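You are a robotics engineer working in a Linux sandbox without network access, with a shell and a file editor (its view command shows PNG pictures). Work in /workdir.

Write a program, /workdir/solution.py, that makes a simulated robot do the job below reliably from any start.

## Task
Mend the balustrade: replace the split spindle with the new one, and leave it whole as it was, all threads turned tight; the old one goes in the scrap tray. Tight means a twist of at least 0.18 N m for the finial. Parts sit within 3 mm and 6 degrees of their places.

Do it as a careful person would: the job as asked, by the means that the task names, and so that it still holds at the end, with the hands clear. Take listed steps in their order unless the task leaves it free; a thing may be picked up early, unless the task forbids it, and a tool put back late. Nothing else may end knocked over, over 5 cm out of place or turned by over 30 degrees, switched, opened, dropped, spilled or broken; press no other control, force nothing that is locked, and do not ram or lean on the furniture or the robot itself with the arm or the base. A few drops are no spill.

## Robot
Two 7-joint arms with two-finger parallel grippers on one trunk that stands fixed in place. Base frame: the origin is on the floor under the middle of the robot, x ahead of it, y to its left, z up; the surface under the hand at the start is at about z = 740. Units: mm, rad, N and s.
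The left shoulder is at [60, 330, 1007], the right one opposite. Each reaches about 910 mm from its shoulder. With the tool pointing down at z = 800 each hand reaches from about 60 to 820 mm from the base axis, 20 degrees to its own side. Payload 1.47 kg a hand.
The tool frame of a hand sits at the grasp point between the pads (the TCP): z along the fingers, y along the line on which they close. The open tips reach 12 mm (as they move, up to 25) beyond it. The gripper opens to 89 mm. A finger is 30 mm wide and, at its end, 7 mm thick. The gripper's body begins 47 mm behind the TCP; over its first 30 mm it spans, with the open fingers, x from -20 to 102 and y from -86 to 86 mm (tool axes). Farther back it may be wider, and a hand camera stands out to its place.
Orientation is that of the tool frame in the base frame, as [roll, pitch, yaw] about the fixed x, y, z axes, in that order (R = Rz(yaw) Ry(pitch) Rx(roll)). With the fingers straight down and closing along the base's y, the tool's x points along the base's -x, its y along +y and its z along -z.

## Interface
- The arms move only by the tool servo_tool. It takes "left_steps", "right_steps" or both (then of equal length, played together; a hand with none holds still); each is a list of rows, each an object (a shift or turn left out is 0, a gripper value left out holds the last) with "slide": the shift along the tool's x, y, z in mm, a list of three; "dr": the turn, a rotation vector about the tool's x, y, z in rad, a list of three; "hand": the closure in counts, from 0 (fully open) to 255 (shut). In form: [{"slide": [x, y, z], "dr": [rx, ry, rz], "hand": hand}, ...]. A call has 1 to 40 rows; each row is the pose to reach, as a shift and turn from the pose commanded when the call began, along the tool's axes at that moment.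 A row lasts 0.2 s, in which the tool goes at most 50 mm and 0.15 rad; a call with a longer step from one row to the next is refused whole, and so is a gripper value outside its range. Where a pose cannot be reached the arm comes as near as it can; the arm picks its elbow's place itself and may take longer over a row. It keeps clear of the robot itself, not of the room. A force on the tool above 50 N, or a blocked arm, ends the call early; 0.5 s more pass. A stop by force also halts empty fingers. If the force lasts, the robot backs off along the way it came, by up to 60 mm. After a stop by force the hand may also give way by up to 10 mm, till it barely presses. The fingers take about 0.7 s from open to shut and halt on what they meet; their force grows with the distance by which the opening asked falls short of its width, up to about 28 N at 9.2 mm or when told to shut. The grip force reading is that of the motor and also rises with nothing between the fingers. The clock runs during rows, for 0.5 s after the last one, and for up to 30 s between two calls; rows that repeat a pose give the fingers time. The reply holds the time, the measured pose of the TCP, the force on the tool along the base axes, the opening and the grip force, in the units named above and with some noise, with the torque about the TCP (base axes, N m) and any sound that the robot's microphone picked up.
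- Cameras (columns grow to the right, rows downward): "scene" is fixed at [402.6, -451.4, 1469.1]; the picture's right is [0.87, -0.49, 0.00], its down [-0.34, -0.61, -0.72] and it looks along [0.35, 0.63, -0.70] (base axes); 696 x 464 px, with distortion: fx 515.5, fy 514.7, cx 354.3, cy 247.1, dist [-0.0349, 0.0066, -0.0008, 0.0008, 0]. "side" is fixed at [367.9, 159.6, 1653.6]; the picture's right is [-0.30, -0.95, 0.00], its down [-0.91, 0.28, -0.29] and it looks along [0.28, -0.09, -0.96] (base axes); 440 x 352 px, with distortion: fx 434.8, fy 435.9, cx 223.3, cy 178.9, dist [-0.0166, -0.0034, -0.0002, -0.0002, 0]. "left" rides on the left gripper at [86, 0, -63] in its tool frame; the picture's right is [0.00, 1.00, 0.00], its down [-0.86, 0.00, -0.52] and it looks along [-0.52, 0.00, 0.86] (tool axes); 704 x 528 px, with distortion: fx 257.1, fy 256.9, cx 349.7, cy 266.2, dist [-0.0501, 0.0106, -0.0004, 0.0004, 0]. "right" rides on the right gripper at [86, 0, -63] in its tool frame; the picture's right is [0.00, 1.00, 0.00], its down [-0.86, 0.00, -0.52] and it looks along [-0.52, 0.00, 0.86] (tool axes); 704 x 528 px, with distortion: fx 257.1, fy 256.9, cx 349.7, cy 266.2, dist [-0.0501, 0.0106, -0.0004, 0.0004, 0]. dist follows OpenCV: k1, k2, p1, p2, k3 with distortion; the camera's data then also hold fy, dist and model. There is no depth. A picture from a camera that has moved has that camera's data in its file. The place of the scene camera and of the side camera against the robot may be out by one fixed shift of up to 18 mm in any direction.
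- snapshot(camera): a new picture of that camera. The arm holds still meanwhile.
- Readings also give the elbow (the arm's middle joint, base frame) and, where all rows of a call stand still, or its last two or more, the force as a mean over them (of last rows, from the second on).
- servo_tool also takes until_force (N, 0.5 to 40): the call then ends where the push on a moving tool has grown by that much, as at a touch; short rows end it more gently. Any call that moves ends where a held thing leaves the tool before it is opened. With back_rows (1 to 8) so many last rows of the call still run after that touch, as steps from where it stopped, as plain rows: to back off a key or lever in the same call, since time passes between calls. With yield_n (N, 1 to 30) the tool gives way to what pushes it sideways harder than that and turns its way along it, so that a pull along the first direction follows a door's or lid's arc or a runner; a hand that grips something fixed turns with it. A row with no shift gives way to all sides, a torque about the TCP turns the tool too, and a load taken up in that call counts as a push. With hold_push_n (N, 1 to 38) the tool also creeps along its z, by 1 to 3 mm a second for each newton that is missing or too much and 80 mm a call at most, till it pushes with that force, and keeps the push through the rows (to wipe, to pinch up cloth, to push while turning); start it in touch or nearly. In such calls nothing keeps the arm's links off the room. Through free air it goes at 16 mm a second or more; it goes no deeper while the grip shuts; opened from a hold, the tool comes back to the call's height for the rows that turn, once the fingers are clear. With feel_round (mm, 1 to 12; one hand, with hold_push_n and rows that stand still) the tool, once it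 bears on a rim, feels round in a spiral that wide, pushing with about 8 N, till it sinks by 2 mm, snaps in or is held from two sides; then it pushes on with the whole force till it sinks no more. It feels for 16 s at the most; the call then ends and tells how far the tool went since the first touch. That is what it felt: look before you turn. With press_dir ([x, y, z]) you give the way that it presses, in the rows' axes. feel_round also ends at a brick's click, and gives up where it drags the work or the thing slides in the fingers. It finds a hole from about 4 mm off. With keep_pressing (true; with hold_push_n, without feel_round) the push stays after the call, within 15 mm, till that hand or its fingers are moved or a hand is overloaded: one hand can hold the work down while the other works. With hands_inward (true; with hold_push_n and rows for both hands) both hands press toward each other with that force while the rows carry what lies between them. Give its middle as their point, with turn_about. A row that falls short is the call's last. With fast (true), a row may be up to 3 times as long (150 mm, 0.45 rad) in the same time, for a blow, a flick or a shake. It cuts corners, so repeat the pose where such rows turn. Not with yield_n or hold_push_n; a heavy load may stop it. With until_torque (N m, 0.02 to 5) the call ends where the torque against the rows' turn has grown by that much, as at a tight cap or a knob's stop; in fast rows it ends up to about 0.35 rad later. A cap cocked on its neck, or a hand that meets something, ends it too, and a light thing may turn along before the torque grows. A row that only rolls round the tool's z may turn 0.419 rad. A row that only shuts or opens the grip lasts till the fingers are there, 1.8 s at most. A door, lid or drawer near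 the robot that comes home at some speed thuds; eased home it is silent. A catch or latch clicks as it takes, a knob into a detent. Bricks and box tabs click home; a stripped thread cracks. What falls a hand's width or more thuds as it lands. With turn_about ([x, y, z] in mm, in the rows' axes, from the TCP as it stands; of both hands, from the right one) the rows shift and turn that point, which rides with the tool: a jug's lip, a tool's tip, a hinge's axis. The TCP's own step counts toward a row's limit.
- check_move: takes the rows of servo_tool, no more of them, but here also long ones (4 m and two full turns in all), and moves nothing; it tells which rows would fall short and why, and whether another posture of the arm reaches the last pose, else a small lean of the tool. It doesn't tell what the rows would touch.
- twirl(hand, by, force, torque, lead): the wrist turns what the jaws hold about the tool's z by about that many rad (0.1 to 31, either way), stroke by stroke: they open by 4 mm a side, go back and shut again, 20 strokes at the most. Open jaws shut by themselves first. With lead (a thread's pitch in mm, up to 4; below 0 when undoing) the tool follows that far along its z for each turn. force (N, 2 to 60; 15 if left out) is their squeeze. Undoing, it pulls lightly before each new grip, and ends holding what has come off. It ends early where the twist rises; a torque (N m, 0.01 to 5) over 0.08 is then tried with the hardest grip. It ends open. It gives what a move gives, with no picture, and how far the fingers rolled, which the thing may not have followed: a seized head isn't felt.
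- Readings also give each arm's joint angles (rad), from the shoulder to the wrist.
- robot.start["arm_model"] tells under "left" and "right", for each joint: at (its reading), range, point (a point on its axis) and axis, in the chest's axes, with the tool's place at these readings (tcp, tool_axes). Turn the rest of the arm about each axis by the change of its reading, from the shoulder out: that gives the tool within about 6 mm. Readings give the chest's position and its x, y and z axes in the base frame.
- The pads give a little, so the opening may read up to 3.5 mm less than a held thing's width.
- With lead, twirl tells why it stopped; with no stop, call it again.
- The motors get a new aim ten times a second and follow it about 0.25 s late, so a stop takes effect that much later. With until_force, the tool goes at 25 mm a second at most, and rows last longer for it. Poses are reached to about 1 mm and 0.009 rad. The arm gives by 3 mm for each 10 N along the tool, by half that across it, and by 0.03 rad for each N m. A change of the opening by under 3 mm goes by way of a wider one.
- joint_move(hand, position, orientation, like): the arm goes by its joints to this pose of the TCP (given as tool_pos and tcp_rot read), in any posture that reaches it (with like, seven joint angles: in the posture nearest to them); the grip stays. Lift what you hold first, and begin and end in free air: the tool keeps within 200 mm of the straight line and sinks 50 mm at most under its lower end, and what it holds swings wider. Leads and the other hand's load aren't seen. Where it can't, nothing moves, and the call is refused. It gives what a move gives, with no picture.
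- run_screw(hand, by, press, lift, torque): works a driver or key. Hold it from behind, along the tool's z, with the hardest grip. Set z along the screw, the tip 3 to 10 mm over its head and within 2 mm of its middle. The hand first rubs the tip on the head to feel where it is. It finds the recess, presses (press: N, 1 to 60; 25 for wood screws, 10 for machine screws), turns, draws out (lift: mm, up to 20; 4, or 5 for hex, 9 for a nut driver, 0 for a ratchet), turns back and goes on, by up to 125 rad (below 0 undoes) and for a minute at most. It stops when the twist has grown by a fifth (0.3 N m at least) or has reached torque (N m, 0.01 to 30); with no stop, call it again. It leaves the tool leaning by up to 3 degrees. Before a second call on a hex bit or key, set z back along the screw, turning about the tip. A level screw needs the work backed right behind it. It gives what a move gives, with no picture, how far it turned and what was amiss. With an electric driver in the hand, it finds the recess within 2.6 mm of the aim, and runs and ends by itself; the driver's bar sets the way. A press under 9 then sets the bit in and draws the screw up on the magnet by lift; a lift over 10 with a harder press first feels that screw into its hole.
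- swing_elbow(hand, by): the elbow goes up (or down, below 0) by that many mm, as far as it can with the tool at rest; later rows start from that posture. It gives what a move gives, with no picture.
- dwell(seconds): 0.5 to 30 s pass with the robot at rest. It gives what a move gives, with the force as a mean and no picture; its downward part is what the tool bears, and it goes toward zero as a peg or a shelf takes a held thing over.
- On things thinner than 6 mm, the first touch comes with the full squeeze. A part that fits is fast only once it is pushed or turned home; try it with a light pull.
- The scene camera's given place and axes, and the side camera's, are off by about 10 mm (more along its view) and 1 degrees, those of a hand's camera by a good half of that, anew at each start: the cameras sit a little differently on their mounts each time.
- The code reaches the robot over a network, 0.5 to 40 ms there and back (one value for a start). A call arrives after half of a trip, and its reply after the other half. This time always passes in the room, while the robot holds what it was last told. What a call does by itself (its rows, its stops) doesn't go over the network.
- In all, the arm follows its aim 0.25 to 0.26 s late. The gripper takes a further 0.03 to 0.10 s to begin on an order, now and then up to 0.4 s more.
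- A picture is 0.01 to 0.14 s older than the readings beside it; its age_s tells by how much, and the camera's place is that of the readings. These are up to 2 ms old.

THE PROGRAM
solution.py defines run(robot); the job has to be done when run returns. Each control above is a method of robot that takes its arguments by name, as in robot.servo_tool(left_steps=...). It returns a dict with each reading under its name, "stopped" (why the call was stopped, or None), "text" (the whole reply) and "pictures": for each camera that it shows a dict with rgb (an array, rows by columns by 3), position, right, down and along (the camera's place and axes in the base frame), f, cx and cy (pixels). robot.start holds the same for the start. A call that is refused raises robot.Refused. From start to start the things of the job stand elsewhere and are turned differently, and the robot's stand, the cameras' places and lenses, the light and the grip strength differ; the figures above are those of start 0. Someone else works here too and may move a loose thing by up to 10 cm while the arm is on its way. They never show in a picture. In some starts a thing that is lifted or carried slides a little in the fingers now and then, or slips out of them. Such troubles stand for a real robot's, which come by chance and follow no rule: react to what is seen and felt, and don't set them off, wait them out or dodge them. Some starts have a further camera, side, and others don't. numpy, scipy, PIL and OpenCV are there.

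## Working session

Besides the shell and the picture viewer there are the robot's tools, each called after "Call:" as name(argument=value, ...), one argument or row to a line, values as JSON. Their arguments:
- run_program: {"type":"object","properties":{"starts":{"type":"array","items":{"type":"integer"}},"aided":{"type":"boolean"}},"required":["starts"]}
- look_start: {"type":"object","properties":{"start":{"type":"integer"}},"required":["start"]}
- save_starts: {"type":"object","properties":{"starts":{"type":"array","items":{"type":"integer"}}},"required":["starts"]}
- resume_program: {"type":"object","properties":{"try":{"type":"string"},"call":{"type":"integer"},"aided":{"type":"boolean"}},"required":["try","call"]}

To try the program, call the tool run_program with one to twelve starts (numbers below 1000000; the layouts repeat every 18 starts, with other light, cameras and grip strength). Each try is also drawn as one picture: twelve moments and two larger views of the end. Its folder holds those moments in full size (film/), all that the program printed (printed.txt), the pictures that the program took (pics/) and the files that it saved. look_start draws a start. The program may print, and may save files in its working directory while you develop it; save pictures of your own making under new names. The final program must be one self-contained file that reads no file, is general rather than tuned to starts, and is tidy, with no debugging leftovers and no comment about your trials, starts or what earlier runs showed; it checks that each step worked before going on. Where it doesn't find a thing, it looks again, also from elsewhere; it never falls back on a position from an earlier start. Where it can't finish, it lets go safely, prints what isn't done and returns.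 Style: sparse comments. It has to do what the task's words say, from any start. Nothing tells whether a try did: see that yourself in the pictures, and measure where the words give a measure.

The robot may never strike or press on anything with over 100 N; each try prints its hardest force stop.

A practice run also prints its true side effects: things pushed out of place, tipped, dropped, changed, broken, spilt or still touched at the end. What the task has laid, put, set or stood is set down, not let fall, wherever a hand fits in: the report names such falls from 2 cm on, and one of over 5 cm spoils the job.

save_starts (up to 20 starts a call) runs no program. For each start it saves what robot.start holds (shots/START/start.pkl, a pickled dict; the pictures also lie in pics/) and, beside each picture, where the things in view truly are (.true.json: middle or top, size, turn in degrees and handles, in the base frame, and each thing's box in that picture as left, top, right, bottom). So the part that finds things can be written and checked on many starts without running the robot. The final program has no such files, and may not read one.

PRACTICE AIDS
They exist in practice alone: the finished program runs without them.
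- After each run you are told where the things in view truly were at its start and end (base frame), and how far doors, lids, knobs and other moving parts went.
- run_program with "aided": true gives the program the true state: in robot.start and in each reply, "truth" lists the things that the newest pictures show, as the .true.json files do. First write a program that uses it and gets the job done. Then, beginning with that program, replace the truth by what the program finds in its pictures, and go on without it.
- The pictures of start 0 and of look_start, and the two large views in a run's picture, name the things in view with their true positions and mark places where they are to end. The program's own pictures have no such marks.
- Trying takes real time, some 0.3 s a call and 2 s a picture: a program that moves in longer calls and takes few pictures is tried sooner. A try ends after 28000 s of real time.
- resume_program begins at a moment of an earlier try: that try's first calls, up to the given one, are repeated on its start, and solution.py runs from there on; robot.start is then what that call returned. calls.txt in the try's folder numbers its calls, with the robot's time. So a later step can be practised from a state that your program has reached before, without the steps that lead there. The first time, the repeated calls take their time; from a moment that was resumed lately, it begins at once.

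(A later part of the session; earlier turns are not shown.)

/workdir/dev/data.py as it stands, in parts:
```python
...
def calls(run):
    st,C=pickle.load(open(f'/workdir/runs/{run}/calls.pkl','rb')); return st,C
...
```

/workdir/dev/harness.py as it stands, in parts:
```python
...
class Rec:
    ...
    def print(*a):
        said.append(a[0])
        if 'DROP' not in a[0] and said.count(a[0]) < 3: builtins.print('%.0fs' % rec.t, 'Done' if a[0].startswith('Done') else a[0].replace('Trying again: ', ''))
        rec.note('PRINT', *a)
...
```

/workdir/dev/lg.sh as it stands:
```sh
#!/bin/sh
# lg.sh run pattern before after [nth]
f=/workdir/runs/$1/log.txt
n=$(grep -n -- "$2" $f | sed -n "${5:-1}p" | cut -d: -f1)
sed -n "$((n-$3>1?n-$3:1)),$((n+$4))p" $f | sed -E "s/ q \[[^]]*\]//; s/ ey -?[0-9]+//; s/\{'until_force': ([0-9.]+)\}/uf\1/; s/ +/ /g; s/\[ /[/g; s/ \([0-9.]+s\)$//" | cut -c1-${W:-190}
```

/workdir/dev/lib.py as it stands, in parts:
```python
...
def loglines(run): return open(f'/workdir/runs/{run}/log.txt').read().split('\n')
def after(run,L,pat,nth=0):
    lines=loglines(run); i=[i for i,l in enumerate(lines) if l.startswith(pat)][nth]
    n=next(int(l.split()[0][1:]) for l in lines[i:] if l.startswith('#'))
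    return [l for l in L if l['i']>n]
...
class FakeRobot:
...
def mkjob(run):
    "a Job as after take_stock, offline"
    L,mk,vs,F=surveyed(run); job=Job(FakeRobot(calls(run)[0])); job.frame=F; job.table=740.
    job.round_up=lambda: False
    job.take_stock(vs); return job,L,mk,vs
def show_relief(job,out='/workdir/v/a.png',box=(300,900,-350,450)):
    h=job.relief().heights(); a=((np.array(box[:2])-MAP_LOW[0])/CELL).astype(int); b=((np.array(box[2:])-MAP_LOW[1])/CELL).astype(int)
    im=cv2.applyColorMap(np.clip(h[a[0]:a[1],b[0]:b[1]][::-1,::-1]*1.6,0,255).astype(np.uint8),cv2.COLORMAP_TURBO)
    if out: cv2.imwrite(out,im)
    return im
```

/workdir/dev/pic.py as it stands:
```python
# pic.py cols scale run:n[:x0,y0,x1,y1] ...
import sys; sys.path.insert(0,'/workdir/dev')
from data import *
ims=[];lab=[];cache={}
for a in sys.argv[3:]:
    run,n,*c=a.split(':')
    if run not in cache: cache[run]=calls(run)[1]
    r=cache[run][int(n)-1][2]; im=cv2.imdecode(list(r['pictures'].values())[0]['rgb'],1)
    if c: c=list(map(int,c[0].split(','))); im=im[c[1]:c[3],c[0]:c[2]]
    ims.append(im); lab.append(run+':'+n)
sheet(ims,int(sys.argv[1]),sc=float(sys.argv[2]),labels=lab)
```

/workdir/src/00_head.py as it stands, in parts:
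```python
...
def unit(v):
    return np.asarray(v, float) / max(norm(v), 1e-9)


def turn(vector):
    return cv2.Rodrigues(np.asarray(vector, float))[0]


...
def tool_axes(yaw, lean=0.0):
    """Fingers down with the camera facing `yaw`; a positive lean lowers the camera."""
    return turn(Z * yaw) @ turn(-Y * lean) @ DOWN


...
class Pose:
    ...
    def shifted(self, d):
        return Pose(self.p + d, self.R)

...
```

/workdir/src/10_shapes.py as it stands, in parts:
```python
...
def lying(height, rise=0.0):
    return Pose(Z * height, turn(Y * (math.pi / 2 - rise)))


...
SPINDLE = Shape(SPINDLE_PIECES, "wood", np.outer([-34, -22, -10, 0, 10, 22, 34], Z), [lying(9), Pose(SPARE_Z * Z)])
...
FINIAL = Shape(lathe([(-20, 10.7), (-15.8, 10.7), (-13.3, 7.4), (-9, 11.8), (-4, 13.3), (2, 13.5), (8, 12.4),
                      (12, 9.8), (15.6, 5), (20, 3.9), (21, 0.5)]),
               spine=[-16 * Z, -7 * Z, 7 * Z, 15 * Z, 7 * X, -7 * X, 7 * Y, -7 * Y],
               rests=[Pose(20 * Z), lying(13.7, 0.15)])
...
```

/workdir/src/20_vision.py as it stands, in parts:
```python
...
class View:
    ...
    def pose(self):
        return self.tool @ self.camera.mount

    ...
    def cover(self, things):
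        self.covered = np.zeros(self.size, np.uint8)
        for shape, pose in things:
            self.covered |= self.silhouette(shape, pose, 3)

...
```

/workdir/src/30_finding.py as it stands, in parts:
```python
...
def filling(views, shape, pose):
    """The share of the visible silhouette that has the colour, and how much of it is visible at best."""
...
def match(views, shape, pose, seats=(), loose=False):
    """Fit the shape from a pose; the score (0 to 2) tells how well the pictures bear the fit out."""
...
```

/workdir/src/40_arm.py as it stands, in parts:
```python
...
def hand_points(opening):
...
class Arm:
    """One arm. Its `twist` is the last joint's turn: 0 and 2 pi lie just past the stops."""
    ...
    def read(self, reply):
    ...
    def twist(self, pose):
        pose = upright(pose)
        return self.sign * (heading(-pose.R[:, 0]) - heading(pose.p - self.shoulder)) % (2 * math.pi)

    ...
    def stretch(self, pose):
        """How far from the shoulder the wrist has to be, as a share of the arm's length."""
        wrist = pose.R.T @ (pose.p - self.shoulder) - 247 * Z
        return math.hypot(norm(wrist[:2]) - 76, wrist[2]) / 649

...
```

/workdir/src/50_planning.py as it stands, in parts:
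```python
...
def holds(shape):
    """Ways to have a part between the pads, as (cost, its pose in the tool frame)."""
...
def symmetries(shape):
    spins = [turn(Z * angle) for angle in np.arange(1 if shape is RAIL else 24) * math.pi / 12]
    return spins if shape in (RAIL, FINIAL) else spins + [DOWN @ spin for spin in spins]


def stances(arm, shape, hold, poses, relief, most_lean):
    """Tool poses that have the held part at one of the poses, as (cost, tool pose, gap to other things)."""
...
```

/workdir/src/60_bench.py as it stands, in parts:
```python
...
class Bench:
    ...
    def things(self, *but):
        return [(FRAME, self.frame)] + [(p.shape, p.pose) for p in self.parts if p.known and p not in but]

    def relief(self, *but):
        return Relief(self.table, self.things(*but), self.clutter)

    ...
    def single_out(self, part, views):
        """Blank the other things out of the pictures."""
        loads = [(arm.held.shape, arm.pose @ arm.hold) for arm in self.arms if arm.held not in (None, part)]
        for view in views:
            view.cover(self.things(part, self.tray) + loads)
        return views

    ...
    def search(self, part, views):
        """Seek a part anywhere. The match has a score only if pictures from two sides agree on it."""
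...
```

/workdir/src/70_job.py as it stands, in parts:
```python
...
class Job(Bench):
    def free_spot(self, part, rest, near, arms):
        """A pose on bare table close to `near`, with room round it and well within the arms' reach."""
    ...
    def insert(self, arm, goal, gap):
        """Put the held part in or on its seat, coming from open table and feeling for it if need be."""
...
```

View /workdir/v/a.png

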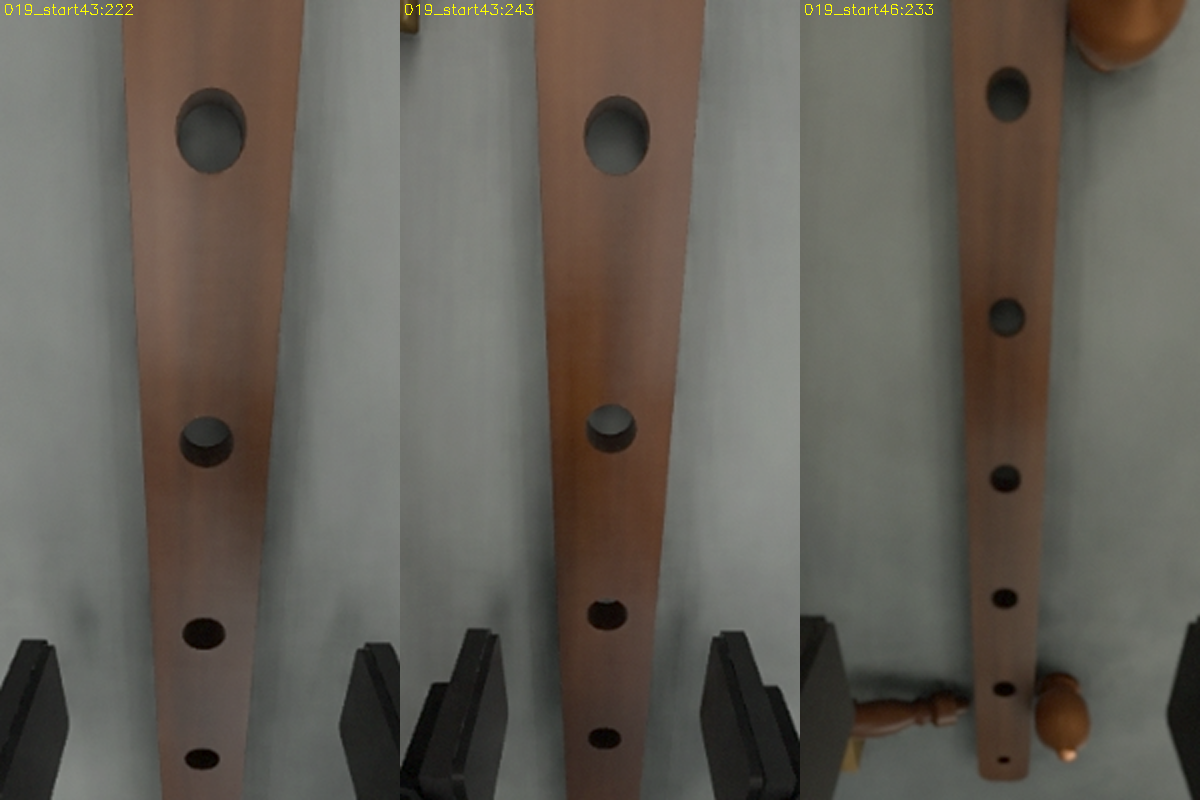

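```bash
cd /workdir; f() { grep -E "STEP|DROP|PRINT|SEARCH|TRACK|GRASP|HOLD|SHORT" runs/019_start$1/log.txt | grep -v "PRINT.*DROP" | sed -n "/$2/,\$p" | sed -E 's/ +/ /g; s/ \([0-9.]+s\)//' | cut -c1-170 | head -$3; }; f 75 "rail left the" 34; echo; f 43 "DROP finial .355" 16
```

```text
PRINT Trying again: the rail left the fingers.
STEP find rail
SEARCH rail 0.00 [576.3 194.6 746.9] ax[ 0 0 100] yaw 89 [94, 94] ERR [0.3 0.6 0.9] true yaw -91.0 tilt 0
SEARCH rail 1.87 [575.5 139.5 746.9] ax[ 0 0 100] yaw 89 [96, 96] ERR [ -0.5 -54.5 0.9] true yaw -91.0 tilt 0
STEP replace rail
GRASP left hold [ 0. 0. 20.8] pick [575.5 139.5 767.7] ax[ 0 0 -100] yaw -91 tw 1.9 place [659.9 190.2 869.7] ax[ 0 0 -100] yaw -90 tw 1.8 open 49
TRACK rail OK [575.6 139.5 746.9] ax[ 0 0 100] yaw 89 [93] ERR [ -0.4 -54.5 0.9] true yaw -91.0 tilt 0
HOLD rail [-0.7 -0.2 21.4] ax[ -1 0 -100] yaw 180 [99] ERR [ -0.2 -53.1 0.6] true yaw -90.0 tilt 0
SHORT 5.7
HOLD rail [-1.1 -0.2 21.1] ax[ -7 0 -100] yaw -179 [97] ERR [ -0.1 -53.3 4. ] true yaw -90.0 tilt 4
SHORT 0.2
STEP find rail
TRACK rail unsure [659.9 190.2 848.9] ax[ 0 0 100] yaw 90 [] ERR [ 0.9 -53.8 -0.1] true yaw -90.0 tilt 0
TRACK rail OK [659.9 190.1 848.3] ax[ 0 1 100] yaw 90 [86] ERR [ 0.9 -53.9 -0.7] true yaw -90.0 tilt 0
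STEP replace finial
GRASP None
STEP park finial
GRASP None
GRASP left hold [ 0. 0. 13.8] pick [487.6 227.7 767.5] ax[ 13 -7 -99] yaw -29 tw 2.9 place [430. -20. 769.] ax[ 0 0 -100] yaw 40 tw 4.6 open 68
TRACK finial OK [489.6 226.6 753.8] ax[-88 48 0] yaw 151 [97, 97, 92, 59] ERR [ 0.6 0.6 -0.2] true yaw 62.0 tilt 90
HOLD finial [ 0.3 -0.2 13.3] ax[-99 0 -14] yaw 180 [84] ERR [1.1 0.3 1.2] true yaw 142.0 tilt 82
SHORT 1.0
STEP find finial
TRACK finial OK [428.3 -21.8 754.1] ax[-76 -63 15] yaw -140 [82, 82, 84, 53] ERR [0.3 0.2 0.1] true yaw 130.0 tilt 90
STEP replace finial
GRASP None
STEP park finial
GRASP None
GRASP right hold [ 0. 0. 13.8] pick [428.3 -21.9 768. ] ax[ 0 0 -100] yaw 40 tw 3.1 place [430. -20. 769.] ax[ 0 0 -100] yaw 40 tw 3.1 open 68
TRACK finial OK [428.5 -21.8 754.1] ax[-77 -62 15] yaw -141 [77, 77, 77, 53] ERR [0.5 0.2 0.1] true yaw 130.0 tilt 90
HOLD finial [-0.9 -0.1 15.3] ax[-99 0 -11] yaw -180 [70] ERR [-0.2 0.9 0.4] true yaw 130.0 tilt 90
SHORT 0.0
STEP find finial
TRACK finial OK [431.1 -19.3 754.1] ax[-76 -63 15] yaw -140 [76, 76, 76, 47] ERR [1.1 0.7 1.1] true yaw 130.0 tilt 90

DROP finial [355.7 248.7 778.3] ax[-99 -9 7] yaw 5
STEP find finial
SEARCH finial 0.00 [356.6 251.7 754. ] ax[-97 -21 15] yaw -168 [71, 68] ERR [ 0.6 0.7 -0. ] true yaw -83.0 tilt 90
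SEARCH finial 1.81 [356.5 251.5 754.4] ax[-99 -13 2] yaw -173 [95, 95] ERR [0.5 0.5 0.4] true yaw -83.0 tilt 90
STEP replace finial
GRASP None
STEP park finial
GRASP right hold [ 5. 0. 16.8] pick [352. 251. 771.3] ax[ 52 7 -85] yaw -173 tw 1.1 place [385.6 3.7 766.2] ax[ 22 81 -54] yaw 75 tw 2.4 open 48
TRACK finial gone [356.5 251.5 754.4] ax[-99 -13 2] yaw -173 [0, 0] ERR [70.5 49.5 0.4] true yaw -83.0 tilt 89
STEP find finial
SEARCH finial 0.00 [286.5 202.1 754. ] ax[95 26 15] yaw 15 [58, 57] ERR [-0.5 0.1 -0. ] true yaw -83.0 tilt 90
SEARCH finial 1.85 [286. 202.5 754.7] ax[99 11 -2] yaw -174 [96, 91] ERR [-1. 0.5 0.7] true yaw -83.0 tilt 90
GRASP None
GRASP left hold [ 0. 0. 13.8] pick [288.4 202.8 768.3] ax[-17 -2 -99] yaw 6 tw 3.7 place [390. 20. 768.8] ax[ 0 0 -100] yaw -137 tw 1.5 open 68
TRACK finial OK [286.4 202.2 754.7] ax[99 12 -2] yaw -173 [100, 100, 91, 51] ERR [-0.6 0.2 0.7] true yaw -83.0 tilt 90
HOLD finial [-0. 0.1 13.4] ax[ 99 0 -17] yaw 180 [79] ERR [-0.2 -0.2 1.1] true yaw 138.0 tilt 80
```

```bash
cd /workdir; grep -B4 -A1 "held up" runs/019_start55/log.txt | sed -E 's/ +/ /g' | cut -c1-260; echo; W=200 sh dev/lg.sh 019_start55 "could not be laid" 9 3; echo;  W=200 sh dev/lg.sh 019_start45 "could not be laid" 9 3; echo; W=200 sh dev/lg.sh 019_start49 "met something" 9 0; grep -E "GRASP|DROP r" runs/019_start49/log.txt | sed -E 's/ +/ /g' | cut -c1-180 | sed -n 4,12p
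```

```text
SEARCH finial 1.92 [415.5 362.4 754.2] ax[ 99 -16 0] yaw -9 [97, 96] ERR [-0.5 0.4 0.2] true yaw 81.0 tilt 90 (0.7s)
STEP unscrew finial
#94 168s r open<fresh_grip<unscrew<attempt [ 399.8 -259.9 1040.1] f [ 0.7 -0.5 -0.3] tz 0.02 w 49.0 q [-0. -0. 1.3 0. ] ey -344 
#95 174s l follow<follow<travel<withdraw [ 402.4 264.4 1037.2] f [-0.1 -0.7 0.3] tz -0.02 w 54.0 q [-0.5 -0.2 1.4 0.2] ey 418 the left forearm leant on something, up to 77 N|hardest press of base, trunk or arm so far: 76 N|stops so far:
PRINT Trying again: the left arm was held up on its way.
#96 174s l open<recover [ 402.4 264.4 1037.2] f [-1.3 -1.2 0.2] tz -0.03 w 66.3 q [-0.5 -0.2 1.4 0.2] ey 418 hardest press of base, trunk or arm so far: 76 N|stops so far: 1

TRACK scrap tray OK [827.4 -165. 740.3] ax[0 0 100] yaw 117 [100] ERR [-0.6 -0. -3.7] true yaw -153.0 tilt None
#259 433s r follow<follow<travel<scrap [739.3 -108.4 883.5] f [-0.1 0.9 -0.1] tz 0.0 w 17.1 right hand out of reach, approached as far as the arm can: row 6 (row 6: the arm is stretched; short by 3.0 
#260 snapshot r look<look<check_hold<scrap 
HOLD split spindle [-6.1 -0. 20.7] ax[-92 0 -38] yaw 180 [89] ERR [0.4 0.2 0.9] true yaw 100.0 tilt 114
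TRACK scrap tray OK [827.4 -165.1 740.3] ax[0 0 100] yaw 117 [100] ERR [-0.6 -0.1 -3.7] true yaw -153.0 tilt None
#261 434s r follow<follow<travel<scrap [737.7 -109.6 883.3] f [-0.4 -0.4 -0.5] tz -0.02 w 17.1 right hand out of reach, approached as far as the arm can: row 5 (row 5: the arm is stretched; short by 3
#262 snapshot r look<look<check_hold<scrap 
HOLD split spindle [-6.1 -0. 20.6] ax[-92 0 -38] yaw 180 [84] ERR [0.7 -0.2 0.7] true yaw 100.0 tilt 114
TRACK scrap tray OK [827.5 -165.4 740.3] ax[0 0 100] yaw 117 [100] ERR [-0.5 -0.4 -3.7] true yaw -153.0 tilt None
PRINT Trying again: the split spindle could not be laid in the tray.
#263 440s r follow<follow<travel<insert [631.6 61.9 891.9] f [0.1 1.1 -0.2] tz 0.02 w 17.1 hardest press of base, trunk or arm so far: 76 N|stops so far: 1
#264 442s r follow<follow<travel<insert [541.2 62.9 821.1] f [-0.3 -0.8 0.5] tz -0.03 w 17.1 hardest press of base, trunk or arm so far: 76 N|stops so far: 1
#265 snapshot r look<look<check_hold<insert 

#188 341s r follow<follow<settle<fetch [598.2 35.2 814.4] f [0. -0.9 0.6] tz -0.01 w 39.1 
#189 342s r shut<grip<fetch<scrap [598.3 35.2 814.2] f [0. 0.9 0.1] tz 0.02 w 17.0 
#190 343s r follow<follow<rise<fetch uf12 [597.9 34.6 828.6] f [0.7 -0.9 0.3] tz -0.04 w 17.0 
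#191 348s r follow<follow<travel<scrap [426.1 -18.6 829.7] f [0.5 -0.7 -0.3] tz 0.0 w 17.0 
#192 snapshot r look<look<check_hold<scrap 
HOLD split spindle [-0.3 -0.2 13.3] ax[83 -1 -56] yaw -180 [98] ERR [0.9 -0.9 1. ] true yaw -137.0 tilt 82
TRACK scrap tray OK [419.7 -15.3 740.4] ax[0 0 100] yaw 119 [77] ERR [-0.3 -1.3 -3.6] true yaw 29.0 tilt None
#193 351s r follow<follow<lower<scrap uf2.5 [424.5 -18. 802.3] f [0.3 -0.6 -0.7] tz -0.01 w 17.0 stopped in row 8 (right hand): the force on the tool changed by as much as was asked; the commanded pos
SHORT 34.0
PRINT Trying again: the split spindle could not be laid in the tray.
#194 356s r follow<follow<travel<insert [599.6 33.8 844.2] f [0.1 -0.3 0.7] tz -0.02 w 17.0 
#195 snapshot r look<look<check_hold<insert 
HOLD split spindle [0. -0.2 13.2] ax[83 -1 -56] yaw -180 [100] ERR [-1.5 0.1 1.8] true yaw -90.0 tilt 1

SEARCH rail 1.86 [535.6 90.4 746.8] ax[0 0 100] yaw 90 [95, 95] ERR [0.6 0.4 0.8] true yaw -90.0 tilt 0
STEP replace rail
#231 check_move l reaches<plan<fetch<replace every row is in reach
GRASP left hold [0. 0. 20.8] pick [535.6 90.4 767.6] ax[0 0 -100] yaw -90 tw 2.0 place [610. 90.1 869.6] ax[0 0 -100] yaw -90 tw 2.0 open 38
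#232 405s l open<fetch<replace<attempt [455.7 90.4 938.2] f [0.6 -1.2 0.3] tz 0.01 w 37.4 
#233 408s l follow<follow<travel<fetch [535.4 89.8 844.4] f [0.4 0.2 1.1] tz 0.01 w 37.4 
#234 snapshot l look<look<fetch<replace 
TRACK rail OK [535.3 90.2 746.8] ax[0 0 100] yaw 90 [96] ERR [0.3 0.2 0.8] true yaw -90.0 tilt 0
#235 410s l follow<follow<fetch<replace uf5 [536. 89.7 798.5] f [-0.8 0.1 1.8] tz -0.03 w 37.4 stopped in row 11 (left hand): the force on the tool changed by as much as was asked; the commanded pose 
PRINT Trying again: the fingers met something above the rail.
GRASP right hold [ 0. 0. 14.] pick [600. 35.1 815.1] ax[ 72 0 -70] yaw -180 tw 0.7 place [ 748.6 -109.2 775.7] ax[ 55 19 -81] yaw 19 tw 3.1 open 39 (0.5s)
GRASP right hold [ 0. 0. 22.] pick [ 570.1 -171.6 815.3] ax[ 0 0 -100] yaw 45 tw 2.7 place [610. 35.1 827.3] ax[ 0 0 -100] yaw 45 tw 2.9 open 39 (0.4s)
GRASP left hold [ 0. 0. 20.8] pick [407.1 89.4 767.6] ax[ 0 0 -100] yaw -90 tw 2.2 place [610. 90.1 869.6] ax[ 0 0 -100] yaw -90 tw 2.0 open 69 (0.3s)
DROP rail [530.7 90.4 860. ] ax[ 0 0 100] yaw 91
PRINT Trying again: DROP rail.
GRASP left hold [ 0. 0. 20.8] pick [535.6 90.4 767.6] ax[ 0 0 -100] yaw -90 tw 2.0 place [610. 90.1 869.6] ax[ 0 0 -100] yaw -90 tw 2.0 open 38 (0.2s)
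GRASP left hold [ 0. 0. 20.8] pick [535.3 90.2 767.6] ax[ 0 0 -100] yaw 90 tw 5.2 place [610. 90.1 869.6] ax[ 0 0 -100] yaw 90 tw 5.1 open 38 (0.2s)
GRASP left hold [ 0. 0. 20.8] pick [535.5 90. 767.6] ax[ 0 0 -100] yaw -90 tw 2.0 place [610. 90.1 869.6] ax[ 0 0 -100] yaw -90 tw 2.0 open 38 (0.2s)
GRASP left hold [28. 0. 20.8] pick [535.2 118.2 767.6] ax[ 0 0 -100] yaw -90 tw 2.0 place [610. 118.1 869.6] ax[ 0 0 -100] yaw -90 tw 1.9 open 38 (0.2s)
```

```bash
cd /workdir; cat > /tmp/t.py <<'EOF'
import sys; sys.path.insert(0,'/workdir/dev')
from lib import *
import os,re
def swivel(arm,r):
    arm.held=None; arm.read(r); e=np.array(r[arm.side+'_elbow']); w=arm.pose((0,0,-247)); s=arm.shoulder
    a=unit(w-s); up=unit(Z-a*a[2]); out=np.cross(up,a)*arm.sign
    return math.atan2((e-s)@out,(e-s)@up),e
st,C=calls('019_start55'); arm=Arm(FakeRobot(st),'left'); print(arm.shoulder)
for i,(n,kw,r) in enumerate(C[:100]):
    if i>80 and not isinstance(r,str) and 'left_elbow' in r and ('left_steps' in kw or kw.get('hand')=='left'):
        sw,e=swivel(arm,r); print(i+1,n,arm.pose.p,'tw %.1f sw %.2f'%(arm.twist(arm.pose),sw),e,np.array(r['left_joint angles']))
for run in sorted(os.listdir('runs')):
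    if run[:3]>='015':
        v=[(int(m.group(1)),l.split()[0]) for l in loglines(run) if (m:=re.search(r' ey (-?\d+)',l))]
        lean=[l.split()[0] for l in loglines(run) if 'leant' in l]
        print(run[1:3]+run[9:].rjust(3),max(v),lean[:3] or '',end='; ')
EOF
python3 /tmp/t.py
```

```text
[  59.77  330.02 1007.2 ]
82 servo_tool [659.8 255.6 888.5] tw 1.1 sw 0.08 [ 254.8  321.2 1232. ] [ 0.01  0.53  0.15  1.55 -0.08  1.07 -1.96]
83 servo_tool [660.4 256.2 888.6] tw 1.1 sw 0.08 [ 254.8  321.2 1232. ] [ 0.01  0.53  0.14  1.55 -0.08  1.07 -1.96]
84 servo_tool [659.9 254.7 889.7] tw 5.1 sw -0.34 [ 244.4  246.3 1224.1] [ 0.56  0.59 -0.57  1.55  0.35  1.1   1.79]
85 servo_tool [659.7 256.3 897.7] tw 5.1 sw -0.33 [ 241.5  248.5 1226.6] [ 0.56  0.58 -0.57  1.54  0.34  1.12  1.79]
86 servo_tool [633.4 250.8 916. ] tw 4.2 sw -0.19 [ 218.6  269.6 1250.6] [ 0.49  0.44 -0.42  1.65  0.19  1.1   0.94]
87 servo_tool [634.3 251.5 916.1] tw 4.2 sw -0.19 [ 220.4  271.2 1250.3] [ 0.48  0.44 -0.42  1.65  0.19  1.1   0.94]
88 servo_tool [634.3 251.5 916. ] tw 4.2 sw -0.19 [ 220.4  271.2 1250.3] [ 0.48  0.44 -0.42  1.65  0.19  1.1   0.94]
89 servo_tool [634.3 251.5 916. ] tw 4.2 sw -0.19 [ 220.4  271.2 1250.3] [ 0.48  0.44 -0.42  1.65  0.19  1.1   0.94]
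92 servo_tool [416.3 281.6 848.2] tw 4.5 sw 0.08 [  64.5  352.6 1303.2] [ 0.55 -0.19 -0.42  2.6  -0.11  0.71  1.45]
95 servo_tool [ 402.4  264.4 1037.2] tw 3.2 sw 0.28 [   5.6  418.4 1285.2] [ 0.78 -0.5  -0.46  2.26 -0.23  1.35  0.24]
96 servo_tool [ 402.4  264.4 1037.2] tw 3.2 sw 0.28 [   5.6  418.4 1285.2] [ 0.78 -0.5  -0.46  2.26 -0.23  1.35  0.24]
97 servo_tool [ 402.4  264.4 1037.2] tw 3.2 sw 0.28 [   5.6  418.4 1285.2] [ 0.78 -0.5  -0.46  2.26 -0.23  1.35  0.24]
100 servo_tool [ 399.9  260.9 1040.6] tw 3.1 sw 0.29 [   6.1  419.9 1286.5] [ 0.78 -0.52 -0.46  2.26 -0.23  1.36  0.22]
15  1 (389, '#3') ; 15 12 (398, '#3') ; 15 13 (404, '#3') ; 15  3 (422, '#504') ; 15  4 (470, '#3') ; 15  5 (377, '#101') ; 15  7 (419, '#3') ; 15  8 (414, '#3') ; 16  0 (408, '#3') ; 16 10 (474, '#3') ; 16 11 (411, '#3') ; 16 14 (398, '#3') ; 16  6 (367, '#100') ; 16  9 (405, '#3') ; 17  0 (408, '#3') ; 17 10 (474, '#3') ; 17 11 (411, '#3') ; 17 14 (399, '#602') ; 17 15 (408, '#3') ; 17  6 (370, '#97') ; 18 20 (387, '#3') ; 18 24 (404, '#3') ; 18 27 (406, '#3') ; 18 28 (482, '#3') ; 18 29 (410, '#3') ; 18 32 (393, '#3') ; 18 33 (388, '#3') ; 18 34 (371, '#95') ; 18 35 (460, '#3') ; 18 36 (409, '#3') ; 18 40 (454, '#3') ; 18 57 (458, '#3') ; 19 41 (384, '#3') ; 19 42 (400, '#3') ; 19 43 (407, '#3') ; 19 44 (404, '#91') ; 19 45 (408, '#3') ; 19 46 (435, '#3') ; 19 47 (413, '#3') ; 19 48 (389, '#3') ; 19 49 (404, '#3') ; 19 50 (409, '#3') ; 19 55 (420, '#100') ['#95']; 19 75 (389, '#335') ; 
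```

```bash
cd /workdir; grep -E "SEARCH|TRACK (rail|finial)" runs/019_start45/log.txt | sed -E 's/ +/ /g' | cut -c1-150 | head -8;  grep -B12 "#188 " runs/019_start45/log.txt | grep GRASP| sed -E 's/ +/ /g'; grep -E "SEARCH|TRACK (finial)" runs/019_start49/log.txt | sed -E 's/ +/ /g' | cut -c1-150 | grep finial | head -5;  python3 dev/pic.py 2 0.9 019_start45:192 019_start49:234
```

```text
TRACK finial OK [470.2 230.2 760.4] ax[ 0 0 100] yaw 166 [94, 94, 94, 55] ERR [-0.8 0.2 0.4] true yaw -78.0 tilt 0 (0.1s)
SEARCH finial 0.00 [505.7 -95.9 754.1] ax[ 26 -95 15] yaw -75 [94, 93] ERR [0.7 1.1 0.1] true yaw 11.0 tilt 90 (0.2s)
SEARCH finial 1.92 [505.4 -96.5 753.1] ax[ 19 -98 1] yaw -79 [97, 97] ERR [ 0.4 0.5 -0.9] true yaw 11.0 tilt 90 (0.5s)
SEARCH rail 0.00 None [98, 96] (0.2s)
SEARCH rail 0.00 [609.7 90.2 849. ] ax[ 0 0 100] yaw 90 [50, 46] ERR [-0.3 0.2 1. ] true yaw -90.0 tilt 0 (0.4s)
SEARCH rail 1.65 [610.3 89.9 850. ] ax[ 0 0 100] yaw 90 [93, 84] ERR [ 0.3 -0.1 2. ] true yaw -90.0 tilt 0 (2.0s)
SEARCH rail 0.00 [603.1 335.2 746.9] ax[ 0 0 100] yaw 55 [73, 64] ERR [125.1 181.2 -14.1] true yaw -125.0 tilt 8 (0.6s)
SEARCH rail 1.83 [478.1 153.6 760.7] ax[-7 13 99] yaw 55 [93, 83] ERR [ 0.1 -0.4 -0.3] true yaw -125.0 tilt 8 (0.7s)
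GRASP right hold [ 0. 0. 14.] pick [598.4 35.2 813.5] ax[ 81 0 -58] yaw -0 tw 3.9 place [424.6 -18.7 776.8] ax[-31 33 -89] yaw -47 tw 4.5 open 39 (0.5s)
TRACK finial OK [469.5 230.5 760.3] ax[ 0 0 100] yaw 166 [90, 90, 92, 53] ERR [ 0.5 -0.5 0.3] true yaw -79.0 tilt 0 (0.1s)
TRACK finial OK [469.5 -50.6 760.3] ax[ 0 0 100] yaw -146 [91, 91, 92, 51] ERR [0.5 0.4 0.3] true yaw -62.0 tilt 0 (0.1s)
TRACK finial OK [469.8 230.3 760.3] ax[ 0 0 100] yaw 166 [91, 91, 90, 50] ERR [ 0.8 -0.7 0.3] true yaw -79.0 tilt 0 (0.1s)
TRACK finial unsure [610. 255.1 875.3] ax[ 0 0 100] yaw 90 [] ERR [-0. 0.1 0.3] true yaw -99.0 tilt 0 (0.0s)
TRACK finial OK [610.1 255.2 874.6] ax[ 0 0 100] yaw 90 [98, 98] ERR [ 0.1 0.2 -0.4] true yaw -99.0 tilt 0 (0.0s)
```

View /workdir/v/a.png

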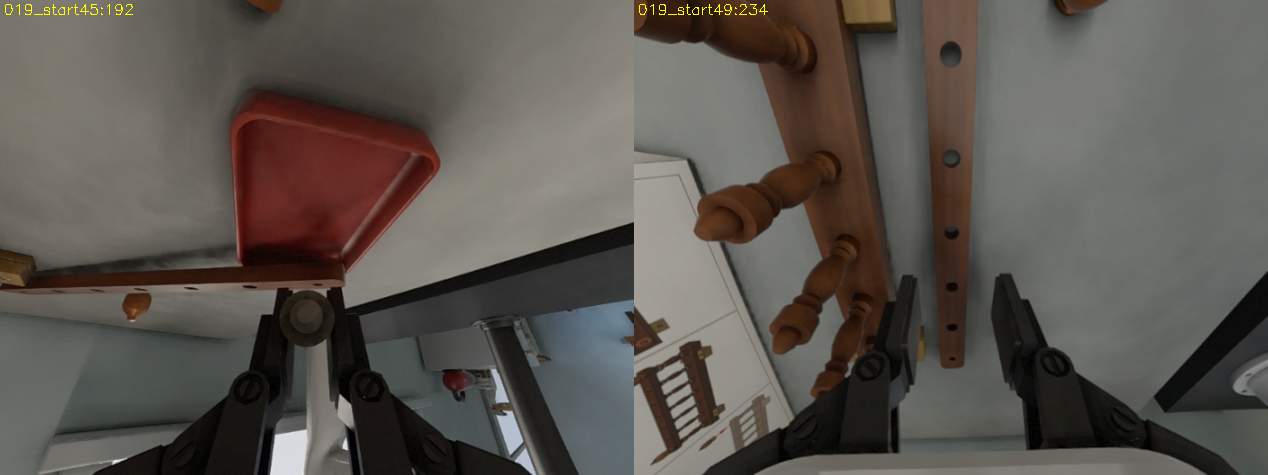

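```bash
cd /workdir; W=150 sh dev/lg.sh 019_start49 "met something" 0 30 | grep -E "uf5|GRASP|PRINT|TRACK"; python3 - <<'EOF'
import sys; sys.path.insert(0,'/workdir/dev')
from data import *
st,C=calls('019_start49')
for i,(n,kw,r) in enumerate(C[230:260],231):
    if kw.get('until_force')==5 and r['stopped']: print(i,r['left_tool_pos'],r['left_force'],r['left_ft_torque'],r['text'][:400])
EOF
ls runs/019_start49/film
```

```text
PRINT Trying again: the fingers met something above the rail.
GRASP left hold [0. 0. 20.8] pick [535.3 90.2 767.6] ax[0 0 -100] yaw 90 tw 5.2 place [610. 90.1 869.6] ax[0 0 -100] yaw 90 tw 5.1 open 38
TRACK rail OK [535.5 90. 746.8] ax[0 0 100] yaw 90 [96] ERR [0.5 -0. 0.8] true yaw -90.0 tilt 0
#243 422s l follow<follow<fetch<replace uf5 [536.6 90.6 799.3] f [-1.8 -0.4 1. ] tz 0.02 w 37.3 stopped in row 10 (left hand): the force on the tool c
PRINT Trying again: the fingers met something above the rail.
GRASP left hold [0. 0. 20.8] pick [535.5 90. 767.6] ax[0 0 -100] yaw -90 tw 2.0 place [610. 90.1 869.6] ax[0 0 -100] yaw -90 tw 2.0 open 38
TRACK rail OK [535.2 90.2 746.8] ax[0 0 100] yaw 90 [97] ERR [0.2 0.2 0.8] true yaw -90.0 tilt 0
#251 434s l follow<follow<fetch<replace uf5 [536.1 89.6 798.2] f [-0.4 0.3 0.6] tz -0.01 w 37.7 stopped in row 11 (left hand): the force on the tool c
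PRINT Trying again: the fingers met something above the rail.
GRASP left hold [28. 0. 20.8] pick [535.2 118.2 767.6] ax[0 0 -100] yaw -90 tw 2.0 place [610. 118.1 869.6] ax[0 0 -100] yaw -90 tw 1.9 open 38
235 [536.0, 89.7, 798.5] [-0.8, 0.1, 1.8] [-0.02, -0.13, -0.03] stopped in row 11 (left hand): the force on the tool changed by as much as was asked; the commanded pose now lies on the row's line, as far along as the tool got
243 [536.6, 90.6, 799.3] [-1.8, -0.4, 1.0] [-0.02, -0.06, 0.02] stopped in row 10 (left hand): the force on the tool changed by as much as was asked; the commanded pose now lies on the row's line, as far along as the tool got
251 [536.1, 89.6, 798.2] [-0.4, 0.3, 0.6] [0.02, -0.06, -0.01] stopped in row 11 (left hand): the force on the tool changed by as much as was asked; the commanded pose now lies on the row's line, as far along as the tool got
00_0s.png
01_27s.png
02_70s.png
03_96s.png
04_126s.png
05_180s.png
06_224s.png
07_317s.png
08_397s.png
09_496s.png
10_687s.png
11_736s.png
```

```bash
cd /workdir
cat > /tmp/t.py <<'EOF'
import sys; sys.path.insert(0,'/workdir/dev')
from lib import *
job,L,mk,vs=mkjob('019_start75')
f=job.finials[0]; f.pose=Pose((428.3,-21.8,754.1),turn(Z*math.radians(-140))@lying(0,0.15).R); job.finials[1].pose=Pose((521,50,760))
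job.table=740.4
r=job.relief(f); arm=job.arms[0]
goal=job.free_spot(f,FINIAL.rests[0],job.frame((0,200,0))*(1,0,1),job.arms).shifted(Z); print(goal.p)
for cost,hold in holds(FINIAL):
    s=stances(arm,FINIAL,hold,[f.pose],r,1.05); t=stances(arm,FINIAL,hold,[goal],r,1.05)
    tool=goal@hold.inv; low=tool(hand_points(37))[:,2].min()-job.table
    ts=[Pose(f.pose.p,f.pose.R@sp)@hold.inv for sp in symmetries(FINIAL)]; t0=min(ts,key=lambda t:t.R[2,2])
    print(hold.p,hold.R[:,2],len(s),len(t),'low place %.1f pick %.1f lean %.2f'%(low,t0(hand_points(37))[:,2].min()-job.table,math.acos(-t0.R[2,2])),arm.twist(t0),arm.stretch(t0))
EOF
python3 /tmp/t.py; W=200 sh dev/lg.sh 019_start75 "STEP park finial" 0 5 2; grep -h -A3 "STEP park finial" runs/018_*/log.txt runs/019_start4[458]/log.txt | grep GRASP | sed -E 's/ +/ /g'
```

```text
[440.  -20.  761.4]
[ 0.    0.   10.81] [ 0.  0. -1.] 0 22 low place 7.7 pick -39.2 lean 1.42 3.1390415774995466 0.42259917381837053
[ 0.    0.   13.81] [-0.99  0.   -0.15] 1 0 low place -73.0 pick 3.3 lean 0.00 3.140044084014881 0.6220716428433232
[ 0.    0.   13.81] [ 0.99  0.   -0.15] 0 0 low place -31.4 pick 3.3 lean 0.00 6.281636737604674 0.6220716428433232
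[-5.    0.   16.81] [-0.84  0.   -0.54] 1 0 low place -37.3 pick 2.9 lean 0.42 3.1397540332525162 0.4776970386573333
[ 5.    0.   16.81] [ 0.84  0.   -0.54] 0 7 low place 0.2 pick 2.9 lean 0.42 6.281346686842309 0.4776970386573333
[ 5.    0.   16.81] [-0.96  0.    0.28] 0 0 low place -151.5 pick 2.9 lean 0.43 3.140259491796083 0.7956853615267667
[-5.    0.   16.81] [0.96 0.   0.28] 0 0 low place -151.5 pick 2.9 lean 0.43 6.281852145385876 0.7956853615267667
[-7.    0.   16.81] [-0.43  0.   -0.9 ] 0 20 low place 4.8 pick 2.9 lean 0.97 3.139281185992317 0.42390746795831474
[ 7.    0.   16.81] [ 0.43  0.   -0.9 ] 0 21 low place 4.8 pick -31.5 lean 0.97 6.28087383958211 0.42390746795831474
[-7.    0.   16.81] [-0.52  0.   -0.85] 0 20 low place 3.2 pick 2.8 lean 0.87 3.139367475487551 0.41632691782320236
[ 7.    0.   16.81] [ 0.52  0.   -0.85] 0 21 low place 3.2 pick -20.7 lean 0.87 6.280960129077344 0.41632691782320236
[-7.    0.   16.81] [-0.61  0.   -0.8 ] 0 16 low place 1.8 pick 2.9 lean 0.77 3.139456553577966 0.41709678279708334
[ 7.    0.   16.81] [ 0.61  0.   -0.8 ] 0 15 low place 1.8 pick -9.5 lean 0.77 6.28104920716776 0.41709678279708334
STEP park finial
GRASP None
#335 569s l follow<follow<travel<withdraw [399.1 260.3 1039.6] f [-0.3 0.5 0. ] tz 0.0 w 37.1 
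#336 570s l unwind<withdraw<engage<plan [399.9 260. 1040.2] f [0.7 1. 0.8] tz 0.02 w 37.1 
#337 check_move r reaches<plan<fetch<park every row is in reach
GRASP right hold [0. 0. 13.8] pick [428.3 -21.9 768. ] ax[0 0 -100] yaw 40 tw 3.1 place [430. -20. 769.] ax[0 0 -100] yaw 40 tw 3.1 open 68
```

```bash
cd /workdir; cat > /tmp/t.py <<'EOF'
import sys; sys.path.insert(0,'/workdir/dev')
from lib import *
ims=[]
for run in ('019_start75','019_start43','019_start55'):
    job,L,mk,vs=mkjob(run); ims.append(cv2.resize(show_relief(job,None,(60,1060,-640,640)),None,fx=0.65,fy=0.65))
cv2.imwrite('v/a.png',np.hstack(ims))
EOF
python3 /tmp/t.py; grep -h -A4 "finial left the" runs/018_*/log.txt | grep -E "SEARCH|TRACK" | sed -E 's/ +/ /g'
```

```text
(no output)
```

View /workdir/v/a.png

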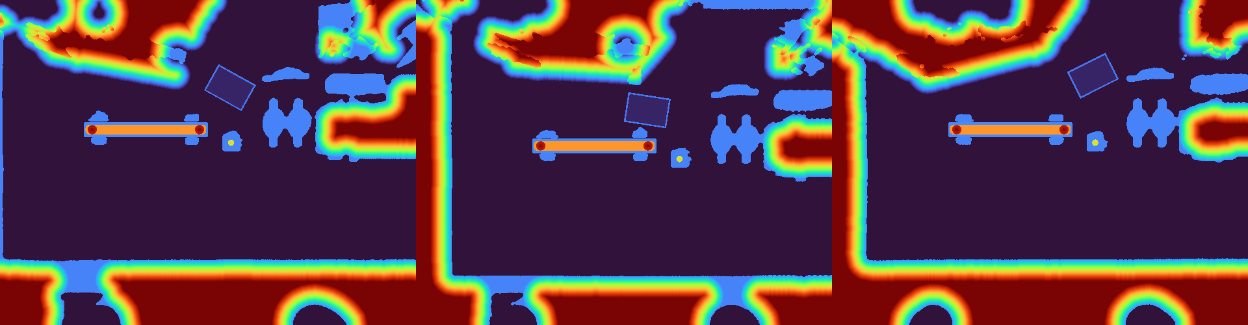

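```bash
cd /workdir; cat > /tmp/t.py <<'EOF'
import sys; sys.path.insert(0,'/workdir/dev')
from lib import *
for run in ('019_start46','019_start43'):
    job,L,mk,vs=mkjob(run)
    job.spindles[-1].pose=job.split.pose; job.split.known=False
    for f in job.finials: f.known=False
    sp=sorted(job.spindles,key=lambda s:s.pose.p[1])
    ls=after(run,L,'STEP find rail',-1)
    for l in ls[:8]+ls[-6:]:
        v=mk(l); o=[]
        for s in sp:
            job.single_out(s,[v]); fill,vis=filling([v],SPINDLE,s.pose); m=match([v],SPINDLE,s.pose,s.seats)
            o.append('%.2f/%.2f/%.1f'%(fill,vis,m.score))
        print(l['i'],np.round(l['p']),' '.join(o))
    # predicted visibility from candidate stands
    if run.endswith('46'):
      arm=job.arms[0]; v=copy.copy(vs[0]); res=[]
      for w in (0,88):
       v.opening=w; v.gripper_for=None
       for b in (40,80,120,160,200):
        for h in (60,90,120,160,200):
          for yaw in np.arange(0,6.2,math.pi/8):
            v.tool=Pose(job.frame((0,b,h)),tool_axes(yaw))
            v.cover(job.things(*sp)); res.append((round(min(filling([v],SPINDLE,s.pose)[1] for s in sp),2),w,b,h,round(yaw,2)))
      print([tuple(map(float,r)) for r in sorted(res)[::-1][:14]])
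EOF
python3 /tmp/t.py
```

```text
247 [ 580.  141. 1039.] 0.00/0.00/0.0 0.00/0.00/0.0 0.00/0.00/0.0 0.00/0.00/0.0 0.00/0.00/0.0
251 [519. 248. 826.] 0.00/0.00/0.0 0.00/0.00/0.0 0.00/0.00/0.0 0.00/0.00/0.0 0.00/0.00/0.0
252 [519. 248. 826.] 0.00/0.00/0.0 0.00/0.00/0.0 0.00/0.00/0.0 0.00/0.00/0.0 0.00/0.00/0.0
254 [513. 171. 853.] 0.00/0.00/0.0 0.00/0.00/0.0 0.00/0.00/0.0 0.00/0.00/0.0 0.00/0.00/0.0
258 [511. 250. 825.] 0.00/0.00/0.0 0.00/0.00/0.0 0.00/0.00/0.0 0.00/0.00/0.0 0.00/0.00/0.0
267 [661. 304. 922.] 0.00/0.00/0.0 0.00/0.00/0.0 0.00/0.00/0.0 0.00/0.00/0.0 0.00/0.00/0.0
331 [659. 305. 948.] 0.00/0.00/0.0 0.00/0.00/0.0 0.00/0.00/0.0 0.00/0.00/0.0 0.00/0.00/0.0
333 [662. 226. 968.] 0.00/0.00/0.0 0.00/0.00/0.0 0.00/0.00/0.0 0.00/0.00/0.0 0.00/0.00/0.0
413 [661. -27. 949.] 0.00/0.00/0.0 0.00/0.00/0.0 0.00/0.00/0.0 0.00/0.00/0.0 0.00/0.00/0.0
415 [538.  30. 970.] 0.94/0.04/0.0 0.86/0.06/0.0 0.86/0.07/0.0 0.88/0.09/0.0 0.00/0.00/0.0
416 [538.  30. 970.] 0.94/0.04/0.0 0.87/0.06/0.0 0.86/0.07/0.0 0.88/0.09/0.0 0.00/0.00/0.0
418 [670. -39. 942.] 0.00/0.00/0.0 0.00/0.00/0.0 0.00/0.00/0.0 0.00/0.00/0.0 0.00/0.00/0.0
419 [670. -39. 942.] 0.00/0.00/0.0 0.00/0.00/0.0 0.00/0.00/0.0 0.00/0.00/0.0 0.00/0.00/0.0
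423 [540. 250. 970.] 0.00/0.00/0.0 0.00/0.00/0.0 0.00/0.00/0.0 0.00/0.00/0.0 0.00/0.00/0.0
[(0.48, 88.0, 200.0, 160.0, 0.0), (0.44, 0.0, 200.0, 160.0, 1.18), (0.43, 88.0, 200.0, 120.0, 0.0), (0.4, 88.0, 200.0, 200.0, 0.0), (0.39, 88.0, 40.0, 90.0, 0.79), (0.36, 88.0, 80.0, 120.0, 0.79), (0.35, 0.0, 160.0, 160.0, 1.18), (0.35, 0.0, 120.0, 120.0, 1.57), (0.34, 88.0, 80.0, 90.0, 0.79), (0.34, 0.0, 200.0, 200.0, 1.18), (0.33, 0.0, 200.0, 200.0, 5.11), (0.32, 88.0, 160.0, 160.0, 1.57), (0.32, 0.0, 160.0, 160.0, 1.57), (0.31, 88.0, 200.0, 200.0, 1.57)]
260 [ 530.   90. 1040.] 0.00/0.00/0.0 0.00/0.00/0.0 0.00/0.00/0.0 0.00/0.00/0.0 0.00/0.00/0.0
264 [442. 226. 810.] 0.00/0.00/0.0 0.00/0.00/0.0 0.00/0.00/0.0 0.00/0.00/0.0 0.00/0.00/0.0
275 [554. 245. 905.] 0.00/0.00/0.0 0.00/0.00/0.0 0.00/0.00/0.0 0.00/0.00/0.0 0.00/0.00/0.0
276 [554. 245. 905.] 0.00/0.00/0.0 0.00/0.00/0.0 0.00/0.00/0.0 0.00/0.00/0.0 0.00/0.00/0.0
278 [367. 250. 846.] 0.00/0.00/0.0 0.00/0.00/0.0 0.00/0.00/0.0 0.00/0.00/0.0 0.00/0.00/0.0
285 [362. 250. 816.] 0.79/0.69/1.7 0.76/0.70/1.7 0.80/0.24/0.0 0.00/0.00/0.0 0.81/0.66/1.6
296 [353. 249. 796.] 0.80/0.71/1.8 0.77/0.66/1.7 0.49/0.02/0.0 0.00/0.00/0.0 0.80/0.69/1.6
297 [353. 249. 796.] 0.80/0.71/1.8 0.77/0.66/1.7 0.49/0.02/0.0 0.00/0.00/0.0 0.80/0.69/1.6
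1274 [389.  20. 790.] 0.00/0.00/0.0 0.00/0.00/0.0 0.00/0.00/0.0 0.00/0.00/0.0 0.00/0.00/0.0
1283 [391.  20. 825.] 0.00/0.00/0.0 0.00/0.00/0.0 0.00/0.00/0.0 0.00/0.00/0.0 0.00/0.00/0.0
1287 [389.  21. 825.] 0.00/0.00/0.0 0.00/0.00/0.0 0.00/0.00/0.0 0.00/0.00/0.0 0.00/0.00/0.0
1297 [390.  21. 790.] 0.00/0.00/0.0 0.00/0.00/0.0 0.00/0.00/0.0 0.00/0.00/0.0 0.00/0.00/0.0
1303 [391.  20. 824.] 0.00/0.00/0.0 0.00/0.00/0.0 0.00/0.00/0.0 0.00/0.00/0.0 0.00/0.00/0.0
1306 [391.  21. 824.] 0.00/0.00/0.0 0.00/0.00/0.0 0.00/0.00/0.0 0.00/0.00/0.0 0.00/0.00/0.0
```

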